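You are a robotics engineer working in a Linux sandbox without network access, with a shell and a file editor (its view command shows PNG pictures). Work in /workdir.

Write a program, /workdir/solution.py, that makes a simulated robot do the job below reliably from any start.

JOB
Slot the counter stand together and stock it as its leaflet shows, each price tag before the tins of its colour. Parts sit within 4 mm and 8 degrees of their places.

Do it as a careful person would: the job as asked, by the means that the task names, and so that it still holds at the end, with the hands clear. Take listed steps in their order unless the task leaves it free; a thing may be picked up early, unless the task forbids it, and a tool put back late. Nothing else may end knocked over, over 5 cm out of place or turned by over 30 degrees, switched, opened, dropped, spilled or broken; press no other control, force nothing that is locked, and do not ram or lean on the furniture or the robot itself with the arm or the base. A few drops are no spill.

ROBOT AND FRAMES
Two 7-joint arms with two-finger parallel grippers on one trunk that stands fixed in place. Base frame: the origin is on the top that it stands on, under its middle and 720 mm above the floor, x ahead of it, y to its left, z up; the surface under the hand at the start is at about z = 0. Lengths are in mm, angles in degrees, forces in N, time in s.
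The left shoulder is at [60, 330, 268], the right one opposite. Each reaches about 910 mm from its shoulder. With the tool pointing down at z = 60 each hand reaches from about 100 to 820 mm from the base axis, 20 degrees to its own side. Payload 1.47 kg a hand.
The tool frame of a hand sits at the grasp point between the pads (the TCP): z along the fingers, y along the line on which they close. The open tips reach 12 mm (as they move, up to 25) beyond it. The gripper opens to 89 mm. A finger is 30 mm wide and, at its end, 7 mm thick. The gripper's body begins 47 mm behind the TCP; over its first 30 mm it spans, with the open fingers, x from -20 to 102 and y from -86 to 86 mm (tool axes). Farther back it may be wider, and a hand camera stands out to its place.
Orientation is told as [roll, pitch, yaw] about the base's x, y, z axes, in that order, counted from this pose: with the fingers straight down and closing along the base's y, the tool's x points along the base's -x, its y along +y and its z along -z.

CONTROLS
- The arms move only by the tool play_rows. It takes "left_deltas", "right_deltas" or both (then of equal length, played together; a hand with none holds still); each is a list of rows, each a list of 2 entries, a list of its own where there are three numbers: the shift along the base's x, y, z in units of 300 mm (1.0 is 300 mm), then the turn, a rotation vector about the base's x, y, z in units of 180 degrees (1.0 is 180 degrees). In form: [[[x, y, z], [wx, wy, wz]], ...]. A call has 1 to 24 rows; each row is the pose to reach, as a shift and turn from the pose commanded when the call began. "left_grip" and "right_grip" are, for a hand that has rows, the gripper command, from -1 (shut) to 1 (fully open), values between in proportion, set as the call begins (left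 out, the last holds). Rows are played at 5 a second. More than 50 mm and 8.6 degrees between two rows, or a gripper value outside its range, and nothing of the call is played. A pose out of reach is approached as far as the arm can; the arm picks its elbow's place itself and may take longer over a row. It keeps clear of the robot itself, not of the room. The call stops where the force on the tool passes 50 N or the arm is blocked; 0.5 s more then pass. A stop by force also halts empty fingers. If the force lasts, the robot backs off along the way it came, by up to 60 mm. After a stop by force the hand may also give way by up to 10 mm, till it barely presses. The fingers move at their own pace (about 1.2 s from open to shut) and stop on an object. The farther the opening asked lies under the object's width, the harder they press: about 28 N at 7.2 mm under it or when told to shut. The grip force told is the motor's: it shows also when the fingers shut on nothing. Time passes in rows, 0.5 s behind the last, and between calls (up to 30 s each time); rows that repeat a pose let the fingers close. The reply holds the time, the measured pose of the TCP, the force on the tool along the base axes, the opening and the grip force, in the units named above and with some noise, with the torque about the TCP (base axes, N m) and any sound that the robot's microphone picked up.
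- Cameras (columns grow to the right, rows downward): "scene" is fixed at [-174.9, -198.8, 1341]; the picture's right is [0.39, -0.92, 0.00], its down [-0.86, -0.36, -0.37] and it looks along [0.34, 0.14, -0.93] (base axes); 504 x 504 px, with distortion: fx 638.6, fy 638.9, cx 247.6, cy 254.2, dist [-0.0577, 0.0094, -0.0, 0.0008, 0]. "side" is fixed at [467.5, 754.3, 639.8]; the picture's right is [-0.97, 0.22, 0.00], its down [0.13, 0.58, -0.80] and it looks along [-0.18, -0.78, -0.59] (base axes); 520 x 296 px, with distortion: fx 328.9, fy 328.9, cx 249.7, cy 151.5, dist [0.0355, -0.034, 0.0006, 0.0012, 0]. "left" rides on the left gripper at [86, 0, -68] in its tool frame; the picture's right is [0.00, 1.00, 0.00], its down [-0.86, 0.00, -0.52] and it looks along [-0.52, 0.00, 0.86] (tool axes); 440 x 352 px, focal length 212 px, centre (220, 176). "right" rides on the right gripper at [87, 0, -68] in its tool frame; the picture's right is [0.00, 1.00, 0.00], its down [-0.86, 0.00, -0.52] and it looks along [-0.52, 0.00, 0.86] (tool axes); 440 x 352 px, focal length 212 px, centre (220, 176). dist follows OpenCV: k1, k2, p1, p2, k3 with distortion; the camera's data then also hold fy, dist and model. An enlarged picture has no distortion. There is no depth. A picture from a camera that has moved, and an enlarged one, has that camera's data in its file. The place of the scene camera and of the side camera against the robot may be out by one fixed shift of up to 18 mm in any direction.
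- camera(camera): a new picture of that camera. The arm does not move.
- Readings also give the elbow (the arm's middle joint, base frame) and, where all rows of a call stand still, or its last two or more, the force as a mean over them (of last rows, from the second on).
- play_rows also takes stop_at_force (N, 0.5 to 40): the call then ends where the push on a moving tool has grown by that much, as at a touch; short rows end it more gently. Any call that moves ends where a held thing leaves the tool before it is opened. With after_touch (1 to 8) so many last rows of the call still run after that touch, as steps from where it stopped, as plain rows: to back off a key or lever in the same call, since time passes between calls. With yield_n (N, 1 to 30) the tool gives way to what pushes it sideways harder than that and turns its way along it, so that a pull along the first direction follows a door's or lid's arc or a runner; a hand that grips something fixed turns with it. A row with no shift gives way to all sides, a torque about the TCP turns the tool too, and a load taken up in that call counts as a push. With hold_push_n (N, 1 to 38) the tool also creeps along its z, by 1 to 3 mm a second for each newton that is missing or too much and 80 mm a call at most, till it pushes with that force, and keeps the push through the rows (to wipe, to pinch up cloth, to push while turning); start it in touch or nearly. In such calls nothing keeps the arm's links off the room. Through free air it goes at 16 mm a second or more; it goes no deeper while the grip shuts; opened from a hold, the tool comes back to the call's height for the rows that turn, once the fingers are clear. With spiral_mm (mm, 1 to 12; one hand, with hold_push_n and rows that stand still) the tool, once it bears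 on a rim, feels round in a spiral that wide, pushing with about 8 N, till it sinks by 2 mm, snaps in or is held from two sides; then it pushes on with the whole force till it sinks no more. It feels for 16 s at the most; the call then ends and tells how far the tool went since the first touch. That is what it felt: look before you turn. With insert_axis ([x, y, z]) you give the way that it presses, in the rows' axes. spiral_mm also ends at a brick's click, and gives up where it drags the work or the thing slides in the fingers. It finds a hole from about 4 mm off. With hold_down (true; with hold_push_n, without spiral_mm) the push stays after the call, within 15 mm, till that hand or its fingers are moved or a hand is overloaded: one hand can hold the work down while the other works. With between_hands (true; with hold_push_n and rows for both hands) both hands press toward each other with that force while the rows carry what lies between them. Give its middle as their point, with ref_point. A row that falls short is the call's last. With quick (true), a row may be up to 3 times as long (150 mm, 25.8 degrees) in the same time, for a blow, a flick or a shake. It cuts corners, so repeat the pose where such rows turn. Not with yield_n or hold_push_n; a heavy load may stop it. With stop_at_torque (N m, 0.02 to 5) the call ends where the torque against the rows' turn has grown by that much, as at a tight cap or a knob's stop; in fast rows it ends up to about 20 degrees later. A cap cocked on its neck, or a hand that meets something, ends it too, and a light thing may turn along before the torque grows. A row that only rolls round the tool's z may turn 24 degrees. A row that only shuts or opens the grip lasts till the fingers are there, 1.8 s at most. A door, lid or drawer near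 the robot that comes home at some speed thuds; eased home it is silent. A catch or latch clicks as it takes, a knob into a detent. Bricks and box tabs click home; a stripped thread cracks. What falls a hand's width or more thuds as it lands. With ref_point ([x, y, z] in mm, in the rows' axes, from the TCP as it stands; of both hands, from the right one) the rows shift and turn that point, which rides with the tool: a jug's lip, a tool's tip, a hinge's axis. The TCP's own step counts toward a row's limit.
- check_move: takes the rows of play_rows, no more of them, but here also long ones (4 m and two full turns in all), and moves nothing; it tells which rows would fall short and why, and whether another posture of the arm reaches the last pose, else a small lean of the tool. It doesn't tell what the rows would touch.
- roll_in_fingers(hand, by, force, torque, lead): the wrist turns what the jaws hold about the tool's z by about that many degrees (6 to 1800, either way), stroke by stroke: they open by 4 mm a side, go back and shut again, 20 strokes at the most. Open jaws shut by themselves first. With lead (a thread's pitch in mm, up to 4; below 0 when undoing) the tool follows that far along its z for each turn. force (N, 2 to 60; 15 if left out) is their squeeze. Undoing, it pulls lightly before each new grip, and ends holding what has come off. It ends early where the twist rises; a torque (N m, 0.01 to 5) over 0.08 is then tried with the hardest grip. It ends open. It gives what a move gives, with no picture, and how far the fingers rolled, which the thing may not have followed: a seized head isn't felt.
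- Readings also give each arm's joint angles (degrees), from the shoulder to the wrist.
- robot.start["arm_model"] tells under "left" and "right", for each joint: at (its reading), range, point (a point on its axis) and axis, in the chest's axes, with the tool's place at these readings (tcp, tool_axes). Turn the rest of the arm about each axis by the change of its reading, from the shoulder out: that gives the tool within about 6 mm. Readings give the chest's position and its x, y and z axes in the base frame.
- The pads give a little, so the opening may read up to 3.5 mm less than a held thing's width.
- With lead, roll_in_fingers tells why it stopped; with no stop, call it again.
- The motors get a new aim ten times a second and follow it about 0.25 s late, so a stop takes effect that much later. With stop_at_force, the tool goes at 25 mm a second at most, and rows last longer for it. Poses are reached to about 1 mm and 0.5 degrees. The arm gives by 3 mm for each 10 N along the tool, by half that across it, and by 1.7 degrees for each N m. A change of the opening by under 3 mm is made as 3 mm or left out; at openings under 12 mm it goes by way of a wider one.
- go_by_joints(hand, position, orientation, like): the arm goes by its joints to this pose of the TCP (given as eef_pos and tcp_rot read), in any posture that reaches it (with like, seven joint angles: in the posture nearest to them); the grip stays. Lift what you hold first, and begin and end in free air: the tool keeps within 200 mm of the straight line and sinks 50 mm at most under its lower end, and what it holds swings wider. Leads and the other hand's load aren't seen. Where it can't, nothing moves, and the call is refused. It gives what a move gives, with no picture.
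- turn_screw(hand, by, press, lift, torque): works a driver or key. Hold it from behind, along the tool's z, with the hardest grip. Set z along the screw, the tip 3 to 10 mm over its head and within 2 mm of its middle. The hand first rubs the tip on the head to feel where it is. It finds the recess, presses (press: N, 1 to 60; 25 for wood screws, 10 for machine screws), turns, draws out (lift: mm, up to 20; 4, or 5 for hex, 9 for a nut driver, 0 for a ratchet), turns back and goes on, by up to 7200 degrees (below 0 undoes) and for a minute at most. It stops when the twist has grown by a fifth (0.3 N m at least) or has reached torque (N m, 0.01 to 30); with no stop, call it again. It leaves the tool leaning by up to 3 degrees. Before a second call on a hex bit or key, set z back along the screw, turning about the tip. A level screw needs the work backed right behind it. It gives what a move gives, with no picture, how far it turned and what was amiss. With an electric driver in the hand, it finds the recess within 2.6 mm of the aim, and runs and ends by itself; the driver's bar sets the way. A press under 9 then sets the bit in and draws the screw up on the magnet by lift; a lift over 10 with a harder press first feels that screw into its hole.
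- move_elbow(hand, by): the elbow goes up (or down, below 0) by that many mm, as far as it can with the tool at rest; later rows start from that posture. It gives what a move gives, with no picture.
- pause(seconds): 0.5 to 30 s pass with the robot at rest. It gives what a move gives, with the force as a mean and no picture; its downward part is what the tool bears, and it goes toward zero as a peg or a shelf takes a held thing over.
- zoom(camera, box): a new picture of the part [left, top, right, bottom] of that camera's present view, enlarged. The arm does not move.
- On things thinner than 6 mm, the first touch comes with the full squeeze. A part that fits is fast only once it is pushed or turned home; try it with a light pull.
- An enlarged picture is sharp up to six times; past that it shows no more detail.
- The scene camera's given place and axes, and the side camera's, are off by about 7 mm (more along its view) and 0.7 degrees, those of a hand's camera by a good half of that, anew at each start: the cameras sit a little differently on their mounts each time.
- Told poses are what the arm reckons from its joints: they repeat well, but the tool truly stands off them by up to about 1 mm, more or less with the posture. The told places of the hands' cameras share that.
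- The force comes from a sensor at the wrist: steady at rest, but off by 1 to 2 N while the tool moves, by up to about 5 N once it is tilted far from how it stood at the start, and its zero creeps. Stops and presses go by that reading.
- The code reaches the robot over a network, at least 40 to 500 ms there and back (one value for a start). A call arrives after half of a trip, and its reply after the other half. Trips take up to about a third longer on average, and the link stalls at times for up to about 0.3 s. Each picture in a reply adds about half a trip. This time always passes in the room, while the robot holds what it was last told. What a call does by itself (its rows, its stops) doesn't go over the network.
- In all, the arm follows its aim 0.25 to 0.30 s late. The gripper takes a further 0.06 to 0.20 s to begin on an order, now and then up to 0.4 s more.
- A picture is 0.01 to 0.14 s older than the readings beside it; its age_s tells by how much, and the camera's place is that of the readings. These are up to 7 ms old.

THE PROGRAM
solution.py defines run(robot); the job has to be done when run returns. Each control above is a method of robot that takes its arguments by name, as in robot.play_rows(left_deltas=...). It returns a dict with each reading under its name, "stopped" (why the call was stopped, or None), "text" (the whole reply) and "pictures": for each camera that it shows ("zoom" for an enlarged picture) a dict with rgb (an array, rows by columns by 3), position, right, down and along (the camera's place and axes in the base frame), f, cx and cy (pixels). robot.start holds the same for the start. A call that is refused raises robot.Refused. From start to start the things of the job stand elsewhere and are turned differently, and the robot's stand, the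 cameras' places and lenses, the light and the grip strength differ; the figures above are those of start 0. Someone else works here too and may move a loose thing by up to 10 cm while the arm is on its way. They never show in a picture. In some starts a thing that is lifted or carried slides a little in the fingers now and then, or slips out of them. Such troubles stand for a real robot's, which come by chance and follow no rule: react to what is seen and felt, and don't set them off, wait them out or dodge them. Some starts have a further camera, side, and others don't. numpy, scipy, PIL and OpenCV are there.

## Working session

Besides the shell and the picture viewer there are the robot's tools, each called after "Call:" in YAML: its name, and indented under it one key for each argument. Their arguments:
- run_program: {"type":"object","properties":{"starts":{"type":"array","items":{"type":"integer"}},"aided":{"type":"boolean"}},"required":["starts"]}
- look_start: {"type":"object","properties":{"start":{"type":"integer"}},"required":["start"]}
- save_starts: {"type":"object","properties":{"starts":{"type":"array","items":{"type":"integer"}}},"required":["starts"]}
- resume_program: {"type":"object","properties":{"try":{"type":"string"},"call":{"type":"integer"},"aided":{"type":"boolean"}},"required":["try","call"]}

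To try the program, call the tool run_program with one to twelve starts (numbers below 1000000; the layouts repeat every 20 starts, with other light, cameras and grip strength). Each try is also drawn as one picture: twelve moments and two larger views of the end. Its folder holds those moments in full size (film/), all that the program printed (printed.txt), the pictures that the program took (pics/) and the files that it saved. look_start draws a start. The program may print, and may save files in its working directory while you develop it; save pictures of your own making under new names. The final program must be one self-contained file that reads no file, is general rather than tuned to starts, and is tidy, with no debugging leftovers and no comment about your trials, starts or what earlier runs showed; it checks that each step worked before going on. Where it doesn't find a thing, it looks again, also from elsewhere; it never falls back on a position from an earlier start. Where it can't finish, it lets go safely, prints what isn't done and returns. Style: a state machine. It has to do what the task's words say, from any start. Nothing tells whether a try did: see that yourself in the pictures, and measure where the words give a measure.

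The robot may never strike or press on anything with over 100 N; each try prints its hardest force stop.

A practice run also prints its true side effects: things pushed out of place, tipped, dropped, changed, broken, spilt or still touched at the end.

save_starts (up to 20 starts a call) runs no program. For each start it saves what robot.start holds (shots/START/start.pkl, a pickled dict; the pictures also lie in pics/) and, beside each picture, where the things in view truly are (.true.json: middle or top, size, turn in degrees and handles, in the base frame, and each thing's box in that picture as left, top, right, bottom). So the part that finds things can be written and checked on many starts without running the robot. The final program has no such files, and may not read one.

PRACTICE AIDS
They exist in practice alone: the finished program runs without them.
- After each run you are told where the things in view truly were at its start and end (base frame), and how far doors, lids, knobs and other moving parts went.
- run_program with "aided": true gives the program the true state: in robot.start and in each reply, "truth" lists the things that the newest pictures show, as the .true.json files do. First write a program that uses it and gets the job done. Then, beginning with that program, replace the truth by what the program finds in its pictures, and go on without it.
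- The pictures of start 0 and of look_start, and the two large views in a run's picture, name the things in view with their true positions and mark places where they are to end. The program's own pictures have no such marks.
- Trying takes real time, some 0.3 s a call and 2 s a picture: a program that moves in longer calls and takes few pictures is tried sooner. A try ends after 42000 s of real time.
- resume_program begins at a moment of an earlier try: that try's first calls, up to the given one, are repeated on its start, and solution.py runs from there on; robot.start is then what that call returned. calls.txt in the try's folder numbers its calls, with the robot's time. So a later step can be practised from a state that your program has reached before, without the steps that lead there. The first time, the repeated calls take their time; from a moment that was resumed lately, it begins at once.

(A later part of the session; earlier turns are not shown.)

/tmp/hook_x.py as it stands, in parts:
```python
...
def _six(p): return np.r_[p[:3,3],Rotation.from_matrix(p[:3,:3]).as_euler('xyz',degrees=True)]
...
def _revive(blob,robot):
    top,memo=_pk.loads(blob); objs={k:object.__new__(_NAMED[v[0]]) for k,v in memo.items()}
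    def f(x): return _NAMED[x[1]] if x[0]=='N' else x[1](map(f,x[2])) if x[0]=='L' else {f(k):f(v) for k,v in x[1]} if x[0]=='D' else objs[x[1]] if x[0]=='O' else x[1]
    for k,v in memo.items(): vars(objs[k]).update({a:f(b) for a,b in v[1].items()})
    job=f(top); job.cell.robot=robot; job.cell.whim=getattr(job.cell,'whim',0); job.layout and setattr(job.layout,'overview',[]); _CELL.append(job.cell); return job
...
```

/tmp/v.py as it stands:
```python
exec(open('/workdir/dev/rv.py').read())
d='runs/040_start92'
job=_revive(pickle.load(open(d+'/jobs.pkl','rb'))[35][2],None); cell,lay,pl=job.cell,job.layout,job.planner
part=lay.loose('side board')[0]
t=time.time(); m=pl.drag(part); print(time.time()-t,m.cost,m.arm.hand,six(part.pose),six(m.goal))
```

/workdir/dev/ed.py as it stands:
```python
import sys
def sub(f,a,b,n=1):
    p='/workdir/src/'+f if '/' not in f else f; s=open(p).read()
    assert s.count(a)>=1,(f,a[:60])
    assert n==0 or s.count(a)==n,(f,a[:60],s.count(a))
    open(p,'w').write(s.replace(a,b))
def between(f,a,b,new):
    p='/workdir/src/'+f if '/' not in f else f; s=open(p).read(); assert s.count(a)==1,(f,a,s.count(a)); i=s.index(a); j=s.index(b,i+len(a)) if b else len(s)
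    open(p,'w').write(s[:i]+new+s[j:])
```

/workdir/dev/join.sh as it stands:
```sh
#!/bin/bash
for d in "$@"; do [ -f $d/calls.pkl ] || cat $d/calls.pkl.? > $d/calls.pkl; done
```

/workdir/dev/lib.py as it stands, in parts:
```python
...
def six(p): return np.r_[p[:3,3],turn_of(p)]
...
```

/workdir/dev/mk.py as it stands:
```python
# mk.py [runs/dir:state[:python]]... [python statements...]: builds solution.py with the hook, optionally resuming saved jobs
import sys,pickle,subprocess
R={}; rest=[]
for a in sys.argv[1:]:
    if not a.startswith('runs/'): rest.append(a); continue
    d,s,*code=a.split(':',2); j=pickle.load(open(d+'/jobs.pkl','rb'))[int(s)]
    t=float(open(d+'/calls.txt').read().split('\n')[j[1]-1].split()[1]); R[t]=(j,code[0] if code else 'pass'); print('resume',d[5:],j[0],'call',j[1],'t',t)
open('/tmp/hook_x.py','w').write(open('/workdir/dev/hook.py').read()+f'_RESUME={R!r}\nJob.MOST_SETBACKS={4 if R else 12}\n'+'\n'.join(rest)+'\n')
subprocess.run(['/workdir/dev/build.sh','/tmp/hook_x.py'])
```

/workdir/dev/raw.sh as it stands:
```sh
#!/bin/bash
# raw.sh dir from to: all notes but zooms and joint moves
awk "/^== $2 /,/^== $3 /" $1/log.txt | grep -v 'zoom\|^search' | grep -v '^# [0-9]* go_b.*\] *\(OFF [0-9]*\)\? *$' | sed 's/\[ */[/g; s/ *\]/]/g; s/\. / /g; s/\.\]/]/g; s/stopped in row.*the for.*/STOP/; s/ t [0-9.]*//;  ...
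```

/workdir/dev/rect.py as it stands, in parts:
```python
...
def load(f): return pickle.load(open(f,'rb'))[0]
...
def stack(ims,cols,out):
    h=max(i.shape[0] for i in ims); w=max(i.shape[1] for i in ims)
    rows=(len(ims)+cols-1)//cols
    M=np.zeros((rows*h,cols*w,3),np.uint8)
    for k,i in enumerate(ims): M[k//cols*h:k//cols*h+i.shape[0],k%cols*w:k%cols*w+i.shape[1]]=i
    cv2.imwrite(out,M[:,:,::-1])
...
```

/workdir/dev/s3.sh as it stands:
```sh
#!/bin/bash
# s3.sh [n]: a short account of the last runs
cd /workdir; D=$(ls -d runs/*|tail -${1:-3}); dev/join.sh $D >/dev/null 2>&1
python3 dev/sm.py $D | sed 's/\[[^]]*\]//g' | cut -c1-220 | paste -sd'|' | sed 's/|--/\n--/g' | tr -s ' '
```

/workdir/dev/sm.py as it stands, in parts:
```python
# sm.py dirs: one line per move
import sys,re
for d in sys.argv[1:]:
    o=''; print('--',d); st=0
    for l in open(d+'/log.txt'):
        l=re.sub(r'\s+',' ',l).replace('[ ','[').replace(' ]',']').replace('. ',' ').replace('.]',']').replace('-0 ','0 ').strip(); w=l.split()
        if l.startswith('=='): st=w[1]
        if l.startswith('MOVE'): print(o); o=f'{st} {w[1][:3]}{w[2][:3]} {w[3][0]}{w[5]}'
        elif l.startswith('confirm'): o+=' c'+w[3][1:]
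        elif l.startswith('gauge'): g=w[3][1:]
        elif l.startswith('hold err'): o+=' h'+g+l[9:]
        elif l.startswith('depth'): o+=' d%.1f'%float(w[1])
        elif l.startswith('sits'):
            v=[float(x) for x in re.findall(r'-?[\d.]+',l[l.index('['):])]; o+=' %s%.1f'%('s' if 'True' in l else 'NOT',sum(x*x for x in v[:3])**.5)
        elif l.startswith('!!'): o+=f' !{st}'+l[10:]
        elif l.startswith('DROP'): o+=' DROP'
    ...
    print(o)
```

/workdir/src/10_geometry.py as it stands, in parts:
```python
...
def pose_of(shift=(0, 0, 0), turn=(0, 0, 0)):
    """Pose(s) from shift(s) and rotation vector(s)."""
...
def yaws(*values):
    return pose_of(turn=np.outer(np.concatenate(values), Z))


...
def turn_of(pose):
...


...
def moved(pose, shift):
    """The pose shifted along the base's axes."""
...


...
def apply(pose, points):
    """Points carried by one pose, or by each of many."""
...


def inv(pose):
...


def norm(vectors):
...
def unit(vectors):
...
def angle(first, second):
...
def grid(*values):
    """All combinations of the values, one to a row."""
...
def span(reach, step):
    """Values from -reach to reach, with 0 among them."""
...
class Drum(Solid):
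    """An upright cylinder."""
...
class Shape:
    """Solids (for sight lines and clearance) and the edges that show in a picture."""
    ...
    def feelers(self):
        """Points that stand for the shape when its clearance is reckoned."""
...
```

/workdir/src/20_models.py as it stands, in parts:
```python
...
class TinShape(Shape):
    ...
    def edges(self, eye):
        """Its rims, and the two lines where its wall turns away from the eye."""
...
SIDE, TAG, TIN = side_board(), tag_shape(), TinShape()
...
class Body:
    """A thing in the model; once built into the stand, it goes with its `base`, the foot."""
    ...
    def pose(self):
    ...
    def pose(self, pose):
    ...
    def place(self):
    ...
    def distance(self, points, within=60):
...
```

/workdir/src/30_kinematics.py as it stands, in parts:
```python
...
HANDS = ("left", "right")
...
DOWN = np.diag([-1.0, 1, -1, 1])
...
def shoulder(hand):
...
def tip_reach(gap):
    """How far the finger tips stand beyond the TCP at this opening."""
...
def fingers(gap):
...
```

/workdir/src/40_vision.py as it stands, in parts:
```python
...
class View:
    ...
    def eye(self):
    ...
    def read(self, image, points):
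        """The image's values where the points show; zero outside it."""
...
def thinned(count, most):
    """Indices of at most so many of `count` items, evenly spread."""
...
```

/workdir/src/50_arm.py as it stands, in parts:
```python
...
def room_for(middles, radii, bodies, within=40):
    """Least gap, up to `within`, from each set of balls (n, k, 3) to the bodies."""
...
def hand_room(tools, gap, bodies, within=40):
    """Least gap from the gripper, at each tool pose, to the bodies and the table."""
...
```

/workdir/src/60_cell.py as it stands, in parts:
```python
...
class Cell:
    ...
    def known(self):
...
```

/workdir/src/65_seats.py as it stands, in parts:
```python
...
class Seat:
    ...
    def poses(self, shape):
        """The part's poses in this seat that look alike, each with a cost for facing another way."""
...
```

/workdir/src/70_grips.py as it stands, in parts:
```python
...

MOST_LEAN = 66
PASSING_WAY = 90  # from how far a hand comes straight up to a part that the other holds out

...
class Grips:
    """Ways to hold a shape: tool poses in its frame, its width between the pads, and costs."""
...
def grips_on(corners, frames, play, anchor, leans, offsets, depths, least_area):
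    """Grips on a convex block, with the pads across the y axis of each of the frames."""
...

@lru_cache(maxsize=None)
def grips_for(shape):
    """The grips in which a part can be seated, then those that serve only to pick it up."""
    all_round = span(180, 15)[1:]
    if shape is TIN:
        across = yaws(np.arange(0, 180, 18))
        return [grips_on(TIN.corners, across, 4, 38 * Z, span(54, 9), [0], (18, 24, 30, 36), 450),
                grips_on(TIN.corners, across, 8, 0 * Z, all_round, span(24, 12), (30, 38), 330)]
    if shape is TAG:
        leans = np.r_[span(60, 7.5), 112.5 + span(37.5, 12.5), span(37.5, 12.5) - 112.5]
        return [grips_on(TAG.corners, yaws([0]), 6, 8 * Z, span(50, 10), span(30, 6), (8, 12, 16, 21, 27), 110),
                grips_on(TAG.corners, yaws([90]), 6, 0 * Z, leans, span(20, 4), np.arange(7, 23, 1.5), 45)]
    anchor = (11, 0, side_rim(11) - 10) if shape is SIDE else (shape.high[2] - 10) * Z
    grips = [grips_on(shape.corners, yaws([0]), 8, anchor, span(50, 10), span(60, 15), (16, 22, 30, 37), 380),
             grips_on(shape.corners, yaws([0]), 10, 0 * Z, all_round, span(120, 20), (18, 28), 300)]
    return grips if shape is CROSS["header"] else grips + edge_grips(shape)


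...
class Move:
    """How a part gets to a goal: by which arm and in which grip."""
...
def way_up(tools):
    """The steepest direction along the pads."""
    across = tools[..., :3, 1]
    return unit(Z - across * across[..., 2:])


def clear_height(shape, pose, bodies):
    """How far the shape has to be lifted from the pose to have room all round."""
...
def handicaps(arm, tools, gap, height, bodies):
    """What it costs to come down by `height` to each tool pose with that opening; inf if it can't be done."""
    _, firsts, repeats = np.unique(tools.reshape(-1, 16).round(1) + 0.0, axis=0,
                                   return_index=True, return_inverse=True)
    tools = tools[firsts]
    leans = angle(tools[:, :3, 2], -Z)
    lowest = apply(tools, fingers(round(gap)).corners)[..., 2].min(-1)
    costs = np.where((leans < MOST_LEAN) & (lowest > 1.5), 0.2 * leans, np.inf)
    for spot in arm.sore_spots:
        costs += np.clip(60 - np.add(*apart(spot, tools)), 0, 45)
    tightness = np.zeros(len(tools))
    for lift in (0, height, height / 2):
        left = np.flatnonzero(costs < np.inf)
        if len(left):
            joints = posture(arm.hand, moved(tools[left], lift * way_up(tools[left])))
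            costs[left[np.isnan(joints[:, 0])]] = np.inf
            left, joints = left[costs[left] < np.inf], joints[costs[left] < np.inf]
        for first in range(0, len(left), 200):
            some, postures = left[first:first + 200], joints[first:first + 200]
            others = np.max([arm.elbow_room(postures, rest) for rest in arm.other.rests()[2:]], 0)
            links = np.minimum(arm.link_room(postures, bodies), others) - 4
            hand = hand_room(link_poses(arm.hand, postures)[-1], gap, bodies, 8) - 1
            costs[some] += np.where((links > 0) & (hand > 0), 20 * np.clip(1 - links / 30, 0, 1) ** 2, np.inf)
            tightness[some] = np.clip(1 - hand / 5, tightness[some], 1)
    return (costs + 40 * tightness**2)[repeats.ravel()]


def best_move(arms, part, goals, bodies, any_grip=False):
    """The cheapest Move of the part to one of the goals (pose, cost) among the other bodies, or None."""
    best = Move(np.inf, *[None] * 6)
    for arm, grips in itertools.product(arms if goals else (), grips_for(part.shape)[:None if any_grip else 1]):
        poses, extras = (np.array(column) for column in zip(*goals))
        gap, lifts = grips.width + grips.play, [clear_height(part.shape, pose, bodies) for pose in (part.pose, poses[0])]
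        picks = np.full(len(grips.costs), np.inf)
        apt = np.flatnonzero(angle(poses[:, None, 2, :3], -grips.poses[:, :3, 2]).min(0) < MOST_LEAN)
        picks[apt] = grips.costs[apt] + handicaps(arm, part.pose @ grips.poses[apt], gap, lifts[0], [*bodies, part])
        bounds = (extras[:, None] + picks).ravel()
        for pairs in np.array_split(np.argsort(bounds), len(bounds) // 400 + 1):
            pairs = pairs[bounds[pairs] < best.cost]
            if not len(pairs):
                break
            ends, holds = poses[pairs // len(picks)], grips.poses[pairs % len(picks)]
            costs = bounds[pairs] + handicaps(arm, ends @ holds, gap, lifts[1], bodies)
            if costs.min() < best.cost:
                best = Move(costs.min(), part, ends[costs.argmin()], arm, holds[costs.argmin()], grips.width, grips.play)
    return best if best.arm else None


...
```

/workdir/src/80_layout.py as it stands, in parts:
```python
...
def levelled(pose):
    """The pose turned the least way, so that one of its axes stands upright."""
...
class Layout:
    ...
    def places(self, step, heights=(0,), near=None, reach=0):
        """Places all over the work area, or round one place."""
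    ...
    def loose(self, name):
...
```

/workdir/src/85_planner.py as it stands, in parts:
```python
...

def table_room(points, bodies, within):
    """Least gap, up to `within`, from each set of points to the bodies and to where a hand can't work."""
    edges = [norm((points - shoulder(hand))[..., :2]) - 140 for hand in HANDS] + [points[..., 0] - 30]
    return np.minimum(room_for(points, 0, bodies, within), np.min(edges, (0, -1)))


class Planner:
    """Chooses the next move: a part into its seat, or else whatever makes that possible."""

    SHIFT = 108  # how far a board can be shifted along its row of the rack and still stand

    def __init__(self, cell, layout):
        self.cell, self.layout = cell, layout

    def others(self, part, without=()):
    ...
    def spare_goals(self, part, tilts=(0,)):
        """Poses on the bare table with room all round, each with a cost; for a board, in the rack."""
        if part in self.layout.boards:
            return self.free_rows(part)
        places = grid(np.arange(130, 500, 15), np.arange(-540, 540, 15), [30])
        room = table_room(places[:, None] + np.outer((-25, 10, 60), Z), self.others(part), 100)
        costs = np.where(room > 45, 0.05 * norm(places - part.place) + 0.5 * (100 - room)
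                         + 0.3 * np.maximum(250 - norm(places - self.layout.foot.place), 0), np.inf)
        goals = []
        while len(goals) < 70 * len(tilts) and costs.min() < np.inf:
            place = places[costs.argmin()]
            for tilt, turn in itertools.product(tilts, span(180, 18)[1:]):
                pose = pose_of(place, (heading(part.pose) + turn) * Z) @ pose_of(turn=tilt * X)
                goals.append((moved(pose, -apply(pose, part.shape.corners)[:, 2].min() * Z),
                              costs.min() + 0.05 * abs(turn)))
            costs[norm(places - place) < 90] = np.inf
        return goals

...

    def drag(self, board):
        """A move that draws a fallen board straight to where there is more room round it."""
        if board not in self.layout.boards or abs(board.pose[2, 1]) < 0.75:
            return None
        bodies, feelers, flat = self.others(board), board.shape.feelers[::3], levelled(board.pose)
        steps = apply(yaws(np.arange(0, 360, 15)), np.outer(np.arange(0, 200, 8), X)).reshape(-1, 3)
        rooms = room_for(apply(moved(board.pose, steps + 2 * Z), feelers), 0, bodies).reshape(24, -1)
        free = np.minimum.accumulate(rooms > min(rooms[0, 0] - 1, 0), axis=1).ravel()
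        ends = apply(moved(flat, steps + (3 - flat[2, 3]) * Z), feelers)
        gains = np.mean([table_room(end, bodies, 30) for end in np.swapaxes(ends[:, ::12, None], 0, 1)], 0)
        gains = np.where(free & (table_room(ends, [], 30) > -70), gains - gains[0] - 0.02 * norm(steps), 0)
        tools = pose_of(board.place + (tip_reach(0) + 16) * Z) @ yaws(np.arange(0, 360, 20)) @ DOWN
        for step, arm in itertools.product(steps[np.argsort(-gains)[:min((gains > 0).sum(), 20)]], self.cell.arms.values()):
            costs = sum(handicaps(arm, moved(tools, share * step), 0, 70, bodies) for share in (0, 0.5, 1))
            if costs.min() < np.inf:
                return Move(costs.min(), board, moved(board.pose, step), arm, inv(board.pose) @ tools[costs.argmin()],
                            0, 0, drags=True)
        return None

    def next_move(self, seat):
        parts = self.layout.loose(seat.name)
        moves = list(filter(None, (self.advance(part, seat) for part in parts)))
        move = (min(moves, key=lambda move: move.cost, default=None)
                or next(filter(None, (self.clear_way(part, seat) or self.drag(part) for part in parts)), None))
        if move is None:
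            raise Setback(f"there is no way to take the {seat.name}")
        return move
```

```bash
cd /workdir; cat > /tmp/e.py <<'E'
exec(open('/workdir/dev/ed.py').read())
between('85_planner.py','    def drag(self, board):','    def next_move(self, seat):','''    def drag(self, board):
        """A move that draws a fallen board straight to where a hand has room to take it by its edges."""
        bodies, arms, sets = self.others(board), self.cell.arms.values(), grips_for(board.shape)[2:]
        steps = apply(yaws(np.arange(0, 360, 15)), np.outer(np.arange(0, 200, 10), X)).reshape(-1, 3)
        rooms = room_for(apply(moved(board.pose, steps + 2 * Z), board.shape.feelers), 0, bodies).reshape(24, -1)
        free = np.minimum.accumulate(rooms > min(rooms[0, 0] - 1, 0), axis=1).ravel()
        steps = steps[free & (norm(steps) > 15) & (board.place[0] + steps[:, 0] > self.layout.AREA[0, 0])]
        if not sets or not len(steps) or abs(board.pose[2, 1]) < 0.75:
            return None
        ends = moved(levelled(board.pose), steps + (board.shape.high[1] - board.place[2]) * Z)
        later = 0.2 * norm(steps) + np.min([handicaps(arm, ends @ grip, grips.width + grips.play + 4, 70, bodies)
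                                            for arm in arms for grips in sets for grip in grips.poses], 0)
        tools = pose_of(board.place + (tip_reach(0) + 16) * Z) @ yaws(np.arange(0, 360, 20)) @ DOWN
        for step, arm in itertools.product(steps[np.argsort(later)[:min((later < np.inf).sum(), 20)]], arms):
            costs = sum(handicaps(arm, moved(tools, share * step), 0, 70, bodies) for share in (0, 0.5, 1))
            if costs.min() < np.inf:
                grip = inv(board.pose) @ tools[costs.argmin()]
                return Move(costs.min(), board, moved(board.pose, step), arm, grip, 0, 0, drags=True)
        return None

''')
between('85_planner.py','def table_room(','class Planner:','')
sub('85_planner.py','''        room = table_room(places[:, None] + np.outer((-25, 10, 60), Z), self.others(part), 100)
''','''        room = np.min([room_for(places[:, None] + np.outer((-25, 10, 60), Z), 0, self.others(part), 100)]
                      + [norm((places - shoulder(hand))[:, :2]) - 140 for hand in HANDS], 0)
''')
E
python3 /tmp/e.py; python3 /tmp/v.py; python3 dev/mk.py runs/040_start92:34 '_gf=grips_for; grips_for=lambda s:_gf(s)[:3]'
```

```text
2.5401506423950195 0.0 left [237.2  118.79   7.64 -84.74   0.01   3.21] [217.88 113.61   7.64 -84.74   0.01   3.21]
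2725 solution.py
resume 040_start92 choose call 378 t 682.3
```

Call:
resume_program:
  try: "040_start92"
  call: 378

```text
start 92: the program ran to its end; ended at 1013 s after 199 calls; force stops 0; side effects: none; picture: runs/042_start92/film.png
truly, at the start (base frame, mm): stand foot middle [334.0, -34.0, 27.0], turned -1.0 degrees; sloping side board middle [316.0, 281.0, 65.0], turned -95.0 degrees; sloping side board middle [360.0, 277.0, 65.0], turned -95.0 degrees; low front board middle [228.0, 289.0, 28.0], turned -95.0 degrees; middle board middle [272.0, 285.0, 32.0], turned -95.0 degrees; header board middle [404.0, 273.0, 86.0], turned -95.0 degrees; strawberry price tag middle [202.0, -337.0, 26.0], turned -93.0 degrees; strawberry wafer tin middle [273.0, -265.0, 52.0], turned -93.0 degrees; strawberry wafer tin middle [343.0, -345.0, 52.0], turned -93.0 degrees; pandan price tag middle [210.0, -185.0, 26.0], turned -93.0 degrees; pandan wafer tin middle [255.0, -339.0, 52.0], turned 164.0 degrees; pandan wafer tin middle [352.0, -194.0, 52.0], turned -93.0 degrees; vanilla price tag middle [206.0, -261.0, 26.0], turned -93.0 degrees; vanilla wafer tin middle [277.0, -189.0, 52.0], turned -93.0 degrees; vanilla wafer tin middle [348.0, -269.0, 52.0], turned -93.0 degrees; strawberry wafer multipack middle [501.0, -406.0, 257.0], turned 87.0 degrees
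truly, at the end (base frame, mm): stand foot middle [334.0, -35.0, 27.0], turned -1.0 degrees; sloping side board middle [237.0, 119.0, 8.0], turned 3.0 degrees; sloping side board middle [229.0, -34.0, 69.0], turned 89.0 degrees; low front board middle [228.0, 289.0, 28.0], turned -95.0 degrees; middle board middle [272.0, 286.0, 32.0], turned -95.0 degrees; header board middle [414.0, 383.0, 86.0], turned -95.0 degrees; strawberry price tag middle [202.0, -337.0, 26.0], turned -93.0 degrees; strawberry wafer tin middle [273.0, -265.0, 52.0], turned -93.0 degrees; strawberry wafer tin middle [343.0, -345.0, 52.0], turned -93.0 degrees; pandan price tag middle [210.0, -185.0, 26.0], turned -93.0 degrees; pandan wafer tin middle [255.0, -339.0, 52.0], turned 164.0 degrees; pandan wafer tin middle [352.0, -194.0, 52.0], turned -93.0 degrees; vanilla price tag middle [206.0, -261.0, 26.0], turned -93.0 degrees; vanilla wafer tin middle [277.0, -189.0, 52.0], turned -93.0 degrees; vanilla wafer tin middle [348.0, -269.0, 52.0], turned -93.0 degrees; left full carton flap middle [234.0, -705.0, 402.0], turned to 243.0 degrees (shut 0.0, open 190.0)
truly, parts that move: cardboard liner flap turns from 0 (shut) to 93 (open) degrees: 93 at the start, 93 to 93 on the way, 93 at the end; left full carton flap turns from 0 (shut) to 190 (open) degrees: 243 at the start, 243 to 243 on the way, 243 at the end
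Setback: there is no way to take the side board.
Setback: there is no way to take the side board.
Setback: there is no way to take the side board.
Setback: there is no way to take the side board.
Not done: side board, header board, middle board, front board, strawberry tag, pandan tag, vanilla tag, strawberry tin, pandan tin, vanilla tin, strawberry tin, pandan tin, vanilla tin
```

```bash
cd /workdir; dev/s3.sh 1; D=$(ls -d runs/*|tail -1); dev/raw.sh $D 0 7 | cut -c1-130 | head -40
```

```text
-- runs/042_start92| c.79 !0 there is no way to take the side board INSPECT2 s0.7 c.79 !3 there is no way to take the side board INSPECT5 s0.7 c.77 !6 there is no way to take the side board INSPECT8 s0.6 c.75 !9 there is no way to take the 
== 0 choose 
 study side board 0.77 [-1.1 -0.1 0.4 -0.2 0.2 0.2] [97 98 93]
 study side board 0.58 [1.7 -0.1 1.5 0.7 -0.4 -0.1] [57 95 91]
 confirm side board 0.79 [0.1 -0 0.1 -0.1 0.1 -0.1] [99 98 93]
!! SETBACK there is no way to take the side board
== 1 recover side board
== 2 inspect 
 gauge side board 0.69 5
sits side board True [-0.5 -0.5 -0.1 0.5 0.1 0.1]
== 3 choose 
 study side board 0.77 [-0.4 -0.2 0.3 0.1 0.1 0.1] [99 98 93]
 study side board 0.57 [1.4 -0 1.7 0.2 -0.5 -0.4] [57 94 91]
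 confirm side board 0.79 [0.1 0.1 0.1 -0.1 0.1 -0] [99 98 93]
!! SETBACK there is no way to take the side board
== 4 recover side board
== 5 inspect 
 gauge side board 0.68 5
sits side board True [-0.5 -0.5 -0 0.5 0.1 0.1]
== 6 choose 
 study side board 0.70 [-0.2 -0.5 -0.1 -0.1 0.1 0.1] [89 97 106]
 study side board 0.59 [2.1 0.8 1.2 0.1 -0 0.1] [67 95 91]
 confirm side board 0.77 [0.2 0 -0.1 0 -0 -0.1] [98 98 107]
!! SETBACK there is no way to take the side board
== 7 recover side board
```

```bash
cd /workdir; cat > /tmp/v.py <<'E'
exec(open('/workdir/dev/rv.py').read())
d='runs/040_start92'
job=_revive(pickle.load(open(d+'/jobs.pkl','rb'))[35][2],None); cell,lay,pl=job.cell,job.layout,job.planner
board=lay.loose('side board')[0]; bodies=pl.others(board)
steps = apply(yaws(np.arange(0, 360, 15)), np.outer(np.arange(0, 200, 10), X)).reshape(-1, 3)
rooms = room_for(apply(moved(board.pose, steps + 2 * Z), board.shape.feelers), 0, bodies).reshape(24, -1)
print(rooms[9:15,:12].round(0))
g=grips_for(SIDE)[2]
for dx in (-20,-40,-60,-80):
  end=moved(levelled(board.pose),np.array([dx,0,2.5-board.place[2]])); T=end@g.poses; T=T[T[:,2,2]<0]
  for gap in (g.width+10,g.width+14): print(dx,gap,apply(T,fingers(round(gap)).corners)[...,2].min(-1),hand_room(T,gap,bodies),handicaps(cell.arms['left'],T,gap,70,bodies))
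E
python3 /tmp/v.py
```

```text
[[ 2. -2. -2. -2. -2. -2. -2. -4. -3. -3. -6. -6.]
 [ 2. -2. -2. -2. -2. -2. -2. -2. -2. -2. -2. -2.]
 [ 2. -0. -2. -2. -2. -2. -2. -1. -2. -2. -2.  0.]
 [ 2.  0. -1. -1. -1. -2.  1. -2. -2. -0. -0.  3.]
 [ 2.  2.  1. -0. -2. -4. -5. -5. -5. -5. -5. -4.]
 [ 2.  1. -3. -5. -5. -5. -5. -5. -5. -5. -5. -8.]]
-20 84.9 [ 4.6  0.9 -4.1  4.6  0.9 -4.1] [-0.53 -0.54 -4.6  -1.06 -1.06 -4.6 ] [inf inf inf inf inf inf]
-20 88.9 [ 6.18  2.48 -2.52  6.18  2.48 -2.52] [-0.67 -0.68 -3.02 -1.06 -1.06 -3.02] [inf inf inf inf inf inf]
-40 84.9 [ 4.6  0.9 -4.1  4.6  0.9 -4.1] [ 4.1  0.4 -4.6  4.1  0.4 -4.6] [5.91  inf  inf 5.91  inf  inf]
-40 88.9 [ 6.18  2.48 -2.52  6.18  2.48 -2.52] [ 5.68  1.98 -3.02  5.68  1.98 -3.02] [0.27  inf  inf 0.27  inf  inf]
-60 84.9 [ 4.6  0.9 -4.1  4.6  0.9 -4.1] [ 4.1  0.4 -4.6  4.1  0.4 -4.6] [5.8 inf inf 5.8 inf inf]
-60 88.9 [ 6.18  2.48 -2.52  6.18  2.48 -2.52] [ 5.68  1.98 -3.02  5.68  1.98 -3.02] [0.16  inf  inf 0.16  inf  inf]
-80 84.9 [ 4.6  0.9 -4.1  4.6  0.9 -4.1] [ 4.1  0.4 -4.6  4.1  0.4 -4.6] [inf inf inf inf inf inf]
-80 88.9 [ 6.18  2.48 -2.52  6.18  2.48 -2.52] [ 5.68  1.98 -3.02  5.68  1.98 -3.02] [inf inf inf inf inf inf]
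```

```bash
cd /workdir; sed -i 's/rooms = room_for(apply(moved(board.pose, steps + 2 \* Z), board.shape.feelers), 0, bodies).reshape(24, -1)/rooms = room_for(apply(moved(board.pose, steps + 2 * Z), 0.88 * board.shape.feelers), 0, bodies).reshape(24, -1)/' src/85_planner.py; nproc; free -g | head -2; cat > dev/drops.py <<'E'
# drops.py word first last: made-up falls during recorded carries, and what the planner makes of them
import os; os.environ['OMP_NUM_THREADS']=os.environ['OPENBLAS_NUM_THREADS']='1'
exec(open('/workdir/dev/rv.py').read()); _ECHO=False
from multiprocessing import Pool
RUNS=[f for f in sorted(glob.glob('/workdir/runs/0*/jobs.pkl')) if f.split('/')[3][:3] in('036','038','039','040')]
def carries(word):
    out=[]
    for f in RUNS:
        for j in pickle.load(open(f,'rb')):
            if j[0]=='carry':
                m=_revive(j[2],None).move
                if word in m.part.name and m.seat: out.append((f.split('/')[3][-2:],j[2]))
    return out
def settle(part,bodies,R):
    pts=np.vstack([part.shape.corners,part.shape.dots[::2],part.shape.feelers[thinned(len(part.shape.feelers),500)]]); r2=(pts**2).sum(-1).mean()*0.5
    bodies=bodies+[Body('base',Shape([Drum(66,0,200,*shoulder(h)[:2])]),pose=np.eye(4)) for h in HANDS]
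    pose=part.pose; hist=[]
    for it in range(700):
        P=apply(pose,pts)
        if it%10==0: near=[b for b in bodies if b.distance(P,40).min()<30]
        sdf=lambda Q: np.min([Q[:,2],*(b.distance(Q,10) for b in near)],0)
        d=sdf(P); k=np.flatnonzero(d<1.6); k=k[np.argsort(d[k]+R.random(len(k))*.3)[:40]]; v=np.array([0,0,-1.,0,0,0])
        if len(k):
            n=unit(np.stack([sdf(P[k]+0.2*e)-sdf(P[k]-0.2*e) for e in np.eye(3)],-1)); r=P[k]-pose[:3,3]
            t1=unit(np.cross(n,(0.31,0.53,0.79))); t2=np.cross(n,t1); N=np.vstack([n+0.3*t for t in(t1,-t1,t2,-t2)]); A=np.hstack([N,np.cross(np.tile(r,(4,1)),N)/r2**.5])
            from scipy.optimize import nnls
            b=-(np.tile(np.maximum(d[k],-0.5),4)+A@v); L=np.linalg.cholesky(A@A.T+1e-2*np.eye(len(A))); lam=nnls(L.T,np.linalg.solve(L,b),maxiter=5000)[0]; v=v+A.T@lam
        pose=pose_of(pose[:3,3]+v[:3],np.degrees(v[3:]/r2**.5))@moved(pose,-pose[:3,3]); hist.append(pose[2,3])
        if it>30 and hist[-25]-hist[-1]<0.15: break
    part.pose=pose
def case(i):
    R=np.random.default_rng(i); run,blob=C[R.integers(len(C))]; job=_revive(blob,None); m=job.move; part=m.part; m.arm.load=None; s=R.random()
    end=moved(m.goal,clear_height(part.shape,m.goal,job.planner.others(part))*Z); p=moved(part.pose@pose_of(turn=s*turn_of(inv(part.pose)@end)),s*(end-part.pose)[:3,3])
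    part.pose=moved(p@pose_of(turn=R.normal(0,(20,10,8) if part in job.layout.boards else 50)),R.normal(0,(15,15,0)))
    while room_for(apply(part.pose,part.shape.feelers)[None],0,job.planner.others(part))[0]<3: part.pose=moved(part.pose,10*Z)
    settle(part,[b for b in job.cell.known() if b is not part],R); return run,job,part,m.seat
def one(i):
    run,job,part,seat=case(i); t=time.time(); out=[]; p0=six(part.pose); tilt=np.degrees(np.arccos(abs(part.pose[2,2 if part.shape is TIN else 1])))
    for o in job.layout.parts:
        if o is not part and o.name==part.name and o.base is None: o.name='twin'
    for _ in range(5):
        try: m=job.planner.next_move(seat)
        except Setback: out.append('NONE'); break
        out.append(('' if m.part is part else m.part.name[:3]+':')+('drag' if m.drags else 'pass' if m.then else 'seat' if m.seat else 'aside'))
        m=m.then or m
        if m.seat: break
        m.part.pose=m.goal
        if m.drags: settle(part,[b for b in job.cell.known() if b is not part],np.random.default_rng(0))
    return f'{i}/{run} z{p0[2]:.0f} t{tilt:.0f} '+','.join(out)+f' {time.time()-t:.0f}s'
C=carries(sys.argv[1])
if __name__=='__main__' and len(sys.argv)>3:
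    with Pool(4) as p: print(' | '.join(p.map(one,range(int(sys.argv[2]),int(sys.argv[3])) if sys.argv[2]!='-' else list(map(int,sys.argv[3:])),1)))
E
time timeout 570 python3 dev/drops.py side 0 24
```

```text
2
               total        used        free      shared  buff/cache   available
Mem:               3           0           3           0           0           3
0/93 z41 t31 drag,aside,seat 29s | 1/87 z40 t18 van:aside,pass 58s | 2/93 z73 t76 seat 2s | 3/92 z44 t33 fro:aside,seat 20s | 4/90 z21 t6 pass 6s | 5/90 z84 t84 seat 2s | 6/87 z101 t60 pass 7s | 7/95 z30 t29 pass 8s | 8/90 z46 t36 seat 4s | 9/87 z95 t34 pass 9s | 10/92 z93 t59 seat 1s | 11/45 z51 t9 pass 6s | 12/89 z68 t49 seat 2s | 13/93 z29 t27 drag,drag,drag,drag,pass 72s | 14/45 z19 t12 NONE 34s | 15/95 z33 t22 pass 9s | 16/88 z48 t30 drag,aside,seat 27s | 17/90 z26 t15 pass 5s | 18/93 z34 t24 drag,drag,drag,fro:aside,pass 58s | 19/89 z55 t0 pass 6s | 20/93 z41 t11 pass 6s | 21/82 z29 t17 drag,pass 23s | 22/92 z33 t78 pass 6s | 23/41 z72 t86 seat 3s
real	2m10.692s
user	3m20.061s
sys	0m4.611s
```

```bash
cd /workdir; sed -i 's/Pool(4)/Pool(2)/; s/+f. {time.time()-t:.0f}s.$//' dev/drops.py; for w in middle front; do echo $w; timeout 280 python3 dev/drops.py $w 0 20; done
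```

```text
middle
0/93 z38 t74 seat | 1/88 z61 t40 seat | 2/90 z45 t75 seat | 3/90 z49 t81 seat | 4/89 z55 t26 pass | 5/89 z66 t30 pass | 6/87 z46 t33 pass | 7/95 z69 t85 seat | 8/89 z67 t29 pass | 9/87 z28 t30 NONE | 10/90 z27 t8 pass | 11/45 z35 t36 seat | 12/89 z75 t23 pass | 13/93 z24 t9 pass | 14/45 z28 t0 pass | 15/95 z16 t36 drag,pass | 16/89 z2 t0 pass | 17/89 z66 t28 pass | 18/93 z57 t77 seat | 19/89 z59 t9 pass
front
0/90 z46 t76 seat | 1/88 z46 t73 seat | 2/90 z24 t8 pass | 3/90 z41 t81 seat | 4/89 z2 t0 NONE | 5/89 z65 t85 seat | 6/88 z19 t8 pass | 7/95 z36 t85 seat | 8/89 z47 t41 pass | 9/87 z28 t0 pass | 10/89 z28 t0 pass | 11/45 z17 t14 pass | 12/89 z33 t41 pass | 13/93 z29 t69 seat | 14/51 z18 t7 pass | 15/95 z16 t35 drag,drag,pass | 16/89 z7 t13 drag,pass | 17/89 z28 t16 pass | 18/93 z34 t77 seat | 19/89 z20 t9 pass
```

```bash
cd /workdir; for w in header; do echo $w; timeout 280 python3 dev/drops.py $w 0 24; done;  for w in tag; do echo $w; timeout 290 python3 dev/drops.py $w 0 24; done
```

```text
header
0/93 z46 t12 NONE | 1/87 z123 t81 seat | 2/93 z41 t17 NONE | 3/90 z47 t14 NONE | 4/89 z52 t22 NONE | 5/89 z120 t38 seat | 6/86 z35 t12 NONE | 7/95 z63 t31 seat | 8/89 z111 t23 NONE | 9/86 z34 t12 NONE | 10/90 z21 t12 NONE | 11/45 z52 t12 NONE | 12/88 z74 t23 NONE | 13/93 z81 t13 NONE | 14/45 z35 t19 NONE | 15/95 z64 t24 NONE | 16/87 z83 t24 NONE | 17/90 z28 t2 NONE | 18/93 z66 t20 NONE | 19/88 z57 t0 NONE | 20/93 z59 t14 NONE | 21/82 z38 t15 NONE | 22/90 z29 t0 NONE | 23/41 z120 t89 seat
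tag
0/93 z20 t22 NONE | 1/87 z23 t77 aside,seat | 2/93 z33 t78 aside,seat | 3/90 z5 t0 aside,seat | 4/89 z11 t32 aside,aside,seat | 5/89 z25 t0 aside,aside,seat | 6/86 z21 t64 aside,seat | 7/95 z33 t90 aside,seat | 8/89 z25 t90 aside,aside,seat | 9/86 z5 t0 NONE | 10/90 z5 t0 aside,seat | 11/45 z25 t90 NONE | 12/88 z35 t90 NONE | 13/93 z25 t0 NONE | 14/45 z22 t81 van:aside,seat | 15/95 z59 t37 NONE | 16/87 z105 t20 aside,seat | 17/90 z5 t0 aside,aside,seat | 18/93 z31 t64 NONE | 19/88 z17 t0 aside,seat | 20/93 z13 t90 NONE | 21/82 z24 t59 NONE | 22/90 z22 t90 seat | 23/41 z13 t90 seat
```

```bash
cd /workdir; for w in tin; do echo $w; timeout 570 python3 dev/drops.py $w 0 30; done
```

```text
tin
0/93 z32 t90 aside,seat | 1/87 z42 t90 NONE | 2/93 z26 t90 aside,seat | 3/90 z28 t83 seat | 4/89 z22 t90 seat | 5/89 z109 t72 seat | 6/87 z100 t0 aside,aside,seat | 7/95 z120 t83 seat | 8/89 z105 t69 aside,seat | 9/87 z54 t41 aside,seat | 10/90 z22 t90 NONE | 11/45 z29 t86 aside,seat | 12/88 z100 t74 aside,seat | 13/93 z163 t89 aside,seat | 14/45 z26 t90 van:aside,aside,seat | 15/95 z102 t0 seat | 16/87 z33 t86 aside,seat | 17/89 z27 t90 seat | 18/93 z101 t31 seat | 19/88 z106 t28 seat | 20/93 z27 t90 aside,seat | 21/82 z104 t62 seat | 22/90 z22 t90 aside,seat | 23/41 z52 t18 seat | 24/86 z52 t24 aside,seat | 25/87 z26 t90 aside,seat | 26/93 z22 t90 aside,seat | 27/41 z41 t71 pan:aside,seat | 28/89 z119 t89 seat | 29/95 z47 t0 seat
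```

```bash
cd /workdir; cat > /tmp/e.py <<'E'
exec(open('/workdir/dev/ed.py').read())
sub('70_grips.py','''    """The steepest direction along the pads."""
    across = tools[..., :3, 1]
    return unit(Z - across * across[..., 2:])''','''    """The steepest direction along the pads; the more level these are, the more it leads back along the fingers."""
    across = tools[..., :3, 1]
    return unit(Z - across * across[..., 2:] - 0.4 * across[..., 2:] ** 8 * tools[..., :3, 2])''')
sub('70_grips.py','''np.where((leans < MOST_LEAN) & (lowest > 1.5)''','''np.where((leans < MOST_LEAN + 35 * tools[:, 2, 1] ** 8) & (lowest > 1.5)''')
sub('70_grips.py','MOST_LEAN = 66\n','MOST_LEAN = 66  # of the fingers, unless one is above the other\n')
E
python3 /tmp/e.py; timeout 400 python3 dev/drops.py header 0 24; cat > /tmp/v.py <<'E'
import sys; sys.argv=['','tag']
exec(open('/workdir/dev/drops.py').read())
for i in (0,9,11,12,13,15,18,20,21):
    run,job,part,seat=case(i); P=apply(part.pose,part.shape.feelers)
    print(i,part.place.round(),_six(inv(job.layout.foot.pose)@part.pose).round(),{b.name[:7]:int(b.distance(P).min()) for b in job.planner.others(part) if b.distance(P).min()<25})
E
python3 /tmp/v.py
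```

```text
0/93 z46 t12 aside,seat | 1/87 z123 t81 seat | 2/93 z41 t17 NONE | 3/90 z47 t14 NONE | 4/89 z52 t22 aside,seat | 5/89 z120 t38 seat | 6/86 z35 t12 NONE | 7/95 z63 t31 seat | 8/89 z111 t23 seat | 9/86 z34 t12 NONE | 10/90 z21 t12 NONE | 11/45 z52 t12 aside,seat | 12/88 z74 t23 NONE | 13/93 z81 t13 NONE | 14/45 z35 t19 fro:aside,pass | 15/95 z64 t24 seat | 16/87 z83 t24 seat | 17/90 z28 t2 NONE | 18/93 z66 t20 aside,seat | 19/88 z57 t0 NONE | 20/93 z59 t14 aside,seat | 21/82 z38 t15 pass | 22/90 z29 t0 NONE | 23/41 z120 t89 seat
0 [213. -40.  20.] [123.  95.  21.  82.  20. 100.] {'stand f': 0, 'tray': 0, 'side bo': 4}
9 [ 234. -120.    5.] [  -6. -122.    1.   89.   -0.  104.] {'stand f': 10, 'tray': 0}
11 [ 246. -173.   25.] [ -17.   76.   25. -180.    0. -179.] {'stand f': 0, 'header ': 21}
12 [ 248. -130.   35.] [  42.  -52.   33.  180.    0. -173.] {'stand f': 0, 'front b': 3, 'pandan ': 1}
13 [184. 100.  25.] [ 73. -39.  25.  90.  -0.  74.] {'stand f': 0, 'side bo': 10, 'middle ': 23, 'front b': 0}
15 [303. -26.  59.] [ -26.   25.   59. -126.   -4.   92.] {'stand f': 0, 'header ': 15, 'middle ': 0}
18 [173.  80.  31.] [ 92. -28.  31.  26.   0.  90.] {'stand f': 0, 'side bo': 0, 'middle ': 7, 'front b': 13}
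20 [197. -38.  13.] [136.  84.  14. 180.  -0. 137.] {'stand f': 0, 'tray': 14, 'side bo': 17}
21 [179. -56.  24.] [  39. -149.   24.  140.   37.  104.] {'tray': 0, 'pandan ': 2}
```

```bash
cd /workdir; cat > /tmp/e.py <<'E'
exec(open('/workdir/dev/ed.py').read())
between('70_grips.py','''@lru_cache(maxsize=None)
def grips_for(shape):''','''    anchor = (11, 0''','''def askew(grips):
    """The grips with the fingers wider and turned a little out of true; a small part lines up as they shut."""
    turns = pose_of(turn=grid(span(18, 18), [0], span(20, 20))[[0, 1, 2, 3, 5, 6, 7, 8]])
    turns = pose_of(17 * Z) @ turns @ pose_of(-17 * Z)
    some = thinned(len(grips.costs), 700)
    return Grips((grips.poses[some, None] @ turns).reshape(-1, 4, 4), grips.width, grips.play + 12,
                 np.repeat(grips.costs[some], len(turns)))


@lru_cache(maxsize=None)
def grips_for(shape):
    """The grips in which a part can be seated, then sets that serve only to pick it up, the better ones first."""
    all_round = span(180, 15)[1:]
    if shape is TIN:
        across = yaws(np.arange(0, 180, 18))
        grips = [grips_on(TIN.corners, across, 4, 38 * Z, span(54, 9), [0], (18, 24, 30, 36), 450),
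                 grips_on(TIN.corners, across, 8, 0 * Z, all_round, span(24, 12), (30, 38), 330)]
        return [*grips, grips_on(TIN.corners, across, 6, 0 * Z, all_round, (-48, -36, 36, 48), (28, 36), 250)]
    if shape is TAG:
        leans = np.r_[span(60, 7.5), 112.5 + span(37.5, 12.5), span(37.5, 12.5) - 112.5]
        grips = [grips_on(TAG.corners, pose_of(turn=[turn]), 6, 0 * Z, all_round, span(28, 7), (6, 9, 14), 40)
                 for turn in (90 * X, 0 * X, 90 * Z)]
        return [grips_on(TAG.corners, yaws([0]), 6, 8 * Z, span(50, 10), span(30, 6), (8, 12, 16, 21, 27), 110),
                grips_on(TAG.corners, yaws([90]), 6, 0 * Z, leans, span(20, 4), np.arange(7, 23, 1.5), 45),
                *grips, *map(askew, grips)]
''')
sub('70_grips.py','''        grips = [grips_on(TIN.corners, across, 4, 38 * Z, span(54, 9), [0], (18, 24, 30, 36), 450),
                 grips_on(TIN.corners, across, 8, 0 * Z, all_round, span(24, 12), (30, 38), 330)]
        return [*grips, grips_on(''','''        return [grips_on(TIN.corners, across, 4, 38 * Z, span(54, 9), [0], (18, 24, 30, 36), 450),
                grips_on(TIN.corners, across, 8, 0 * Z, all_round, span(24, 12), (30, 38), 330),
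                grips_on(''')
sub('70_grips.py','''    for arm, grips in itertools.product(arms if goals else (), grips_for(part.shape)[:None if any_grip else 1]):
''','''    for (rank, grips), arm in itertools.product(enumerate(grips_for(part.shape)), arms if goals else ()):
        if rank and not any_grip or rank > 1 and best.arm:
            break
''')
E
python3 /tmp/e.py; time timeout 500 python3 dev/drops.py tag - 0 9 11 12 13 15 18 20 21;  timeout 200 python3 dev/drops.py tin - 1 10
```

```text
0/93 z20 t22 aside,seat | 9/86 z5 t0 aside,aside,seat | 11/45 z25 t90 NONE | 12/88 z35 t90 NONE | 13/93 z25 t0 NONE | 15/95 z59 t37 NONE | 18/93 z31 t64 aside,seat | 20/93 z13 t90 NONE | 21/82 z24 t59 van:aside,aside,aside,seat
1/87 z42 t90 NONE | 10/90 z22 t90 NONE
real	1m53.915s
user	3m2.563s
sys	0m2.756s
```

```bash
cd /workdir; cat > /tmp/v.py <<'E'
import sys; w=sys.argv[1]; ids=list(map(int,sys.argv[2:])); sys.argv=['',w]
exec(open('/workdir/dev/drops.py').read())
for i in ids:
    run,job,part,seat=case(i); P=apply(part.pose,part.shape.feelers); B=job.planner.others(part)
    print(i,part.place.round(),_six(inv(job.layout.foot.pose)@part.pose).round(),{b.name[:7]:int(b.distance(P).min()) for b in B if b.distance(P).min()<40})
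    out=[]
    for g in grips_for(part.shape):
        T=part.pose@g.poses; T=T[angle(T[:,:3,2],-Z)<80]; r=hand_room(T,g.width+g.play,[*B,part],8); k=r.argmax()
        out.append(f'{r[k]:.1f}@{angle(T[k,:3,2],-Z):.0f}:'+'/'.join(str((handicaps(a,T,g.width+g.play,70,[*B,part])<np.inf).sum()) for a in job.cell.arms.values()))
    print('   ',*out)
E
python3 /tmp/v.py tag 12 13 15 20; python3 /tmp/v.py tin 1 10;  python3 /tmp/v.py front 4; python3 /tmp/v.py header 2 3 6 9 12 13 19
```

```text
12 [ 248. -130.   35.] [  42.  -52.   33.  180.    0. -173.] {'stand f': 0, 'side bo': 38, 'front b': 3, 'pandan ': 1}
1 [320. -83.  42.] [ 50. -29.  42. -90. -85. -94.] {'stand f': 0, 'side bo': 4, 'middle ': 2, 'front b': 8, 'pandan ': 11, 'vanilla': 7}
    -3.0@52:0/0 -2.8@49:0/0 -2.6@47:0/0
10 [171. -93.  22.] [183.  93.  22. -90. -67.  97.] {'stand f': 11, 'header ': 24, 'side bo': 29}
    -5.2@36:0/0 3.7@63:85/15 2.8@60:48/15
4 [275. 176.   2.] [154.  19.   4.  90.   0. -91.] {'stand f': 6, 'board r': 32, 'side bo': 25}
2 [442. 351.  41.] [-281. -111.   41.  -73.    1.   55.] {'stand f': 24, 'leaflet': 0, 'board r': 0}
    -23.6@79:0/0 -6.7@77:0/0
3 [322. 262.  47.] [  29. -260.   47.   76.   -0.   77.] {'stand f': 36, 'board r': 0, 'middle ': -1, 'front b': 13}
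    1.2@76:0/0 1.7@78:0/0
6 [381. 305.  35.] [  35.  328.   31. -102.    4.  -52.] {'leaflet': 0, 'board r': 0, 'middle ': 0, 'front b': 34}Traceback (most recent call last):
  File "/tmp/v.py", line 8, in <module>
    T=part.pose@g.poses; T=T[angle(T[:,:3,2],-Z)<80]; r=hand_room(T,g.width+g.play,[*B,part],8); k=r.argmax()
                                                                                                   ~~~~~~~~^^
ValueError: attempt to get argmax of an empty sequence
Traceback (most recent call last):
  File "/tmp/v.py", line 8, in <module>
    T=part.pose@g.poses; T=T[angle(T[:,:3,2],-Z)<80]; r=hand_room(T,g.width+g.play,[*B,part],8); k=r.argmax()
                                                                                                   ~~~~~~~~^^
ValueError: attempt to get argmax of an empty sequence
Traceback (most recent call last):
  File "/tmp/v.py", line 8, in <module>
    T=part.pose@g.poses; T=T[angle(T[:,:3,2],-Z)<80]; r=hand_room(T,g.width+g.play,[*B,part],8); k=r.argmax()
                                                                                                   ~~~~~~~~^^
ValueError: attempt to get argmax of an empty sequence
```

```bash
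cd /workdir; grep -n -A7 "^def frame" src/10_geometry.py; sed -i 's/T=T\[angle(T\[:,:3,2\],-Z)<80\];/T=T[angle(T[:,:3,2],-Z)<max(80 if part.shape is TAG else 100,angle(T[:,:3,2],-Z).min()+1)];/' /tmp/v.py; python3 /tmp/v.py tag 12 13 15 20;  python3 /tmp/v.py front 4; python3 /tmp/v.py header 2 3 6 9 12 13 19
```

```text
42:def frame(origin, y_axis, z_axis):
43-    """Pose with the given z axis, and its y axis as near as can be to the given one."""
44-    z_axis = unit(z_axis)
45-    x_axis = unit(np.cross(y_axis, z_axis))
46-    pose = np.eye(4)
47-    pose[:3] = np.column_stack([x_axis, np.cross(z_axis, x_axis), z_axis, origin])
48-    return pose
49-
12 [ 248. -130.   35.] [  42.  -52.   33.  180.    0. -173.] {'stand f': 0, 'side bo': 38, 'front b': 3, 'pandan ': 1}
    -86.8@130:0/0 -2.6@42:0/0 -30.5@90:0/0 -2.4@15:0/0 2.3@0:2/2 -11.8@72:0/0 -1.9@37:0/0 0.9@0:0/0
13 [184. 100.  25.] [ 73. -39.  25.  90.  -0.  74.] {'stand f': 0, 'side bo': 10, 'middle ': 23, 'front b': 0, 'pandan ': 35}
    -33.0@90:0/0 -3.6@22:0/0 -2.7@45:0/0 -32.9@90:0/0 -3.6@15:0/0 -2.2@15:0/0 -16.8@72:0/0 -2.1@18:0/0
15 [303. -26.  59.] [ -26.   25.   59. -126.   -4.   92.] {'stand f': 0, 'header ': 15, 'middle ': 0}
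    -42.1@109:0/0 -5.0@15:0/0 -3.0@37:0/0 -3.0@69:0/0 -5.0@66:0/0 -2.4@34:0/0 -2.9@44:0/0 -2.4@33:0/0
20 [197. -38.  13.] [136.  84.  14. 180.  -0. 137.] {'stand f': 0, 'tray': 14, 'header ': 35, 'side bo': 17}
    -108.0@130:0/0 2.5@42:69/0 -51.9@90:0/0 2.5@15:2/2 2.5@60:8/0 -33.3@72:0/0 5.4@23:11/0 6.3@30:33/4
4 [275. 176.   2.] [154.  19.   4.  90.   0. -91.] {'stand f': 6, 'board r': 32, 'side bo': 25}
    -54.5@90:0/0 -55.3@90:0/0 -4.6@0:0/0
2 [442. 351.  41.] [-281. -111.   41.  -73.    1.   55.] {'stand f': 24, 'leaflet': 0, 'board r': 0}
    -23.6@79:0/0 4.5@85:0/0
3 [322. 262.  47.] [  29. -260.   47.   76.   -0.   77.] {'stand f': 36, 'board r': 0, 'middle ': -1, 'front b': 13}
    1.2@76:0/0 4.5@80:0/0
6 [381. 305.  35.] [  35.  328.   31. -102.    4.  -52.] {'leaflet': 0, 'board r': 0, 'middle ': 0, 'front b': 34}
    -39.2@94:0/0 -1.4@83:0/0
9 [384. 331.  34.] [  32.  354.   30. -101.    5.  -49.] {'leaflet': 0, 'board r': 0, 'middle ': 0, 'front b': 33}
    -34.3@93:0/0 -0.3@82:0/0
12 [255. -92.  74.] [  3. -52.  74. 110. -11.  26.] {'stand f': 27, 'side bo': 0, 'middle ': 22, 'front b': 34}
    -4.5@94:0/0 4.5@74:0/0
13 [266. 163.  81.] [-31. -48.  81. 101.  -7.  36.] {'stand f': 35, 'board r': 39, 'side bo': 0, 'middle ': 0, 'front b': 3}
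    -1.6@92:0/0 4.5@77:0/0
19 [295. -61.  57.] [-33. -16.  56.  90.   0.  -0.] {'stand f': 0, 'side bo': 0, 'middle ': 0, 'front b': 9}
    0.4@90:0/0 0.2@90:0/0
```

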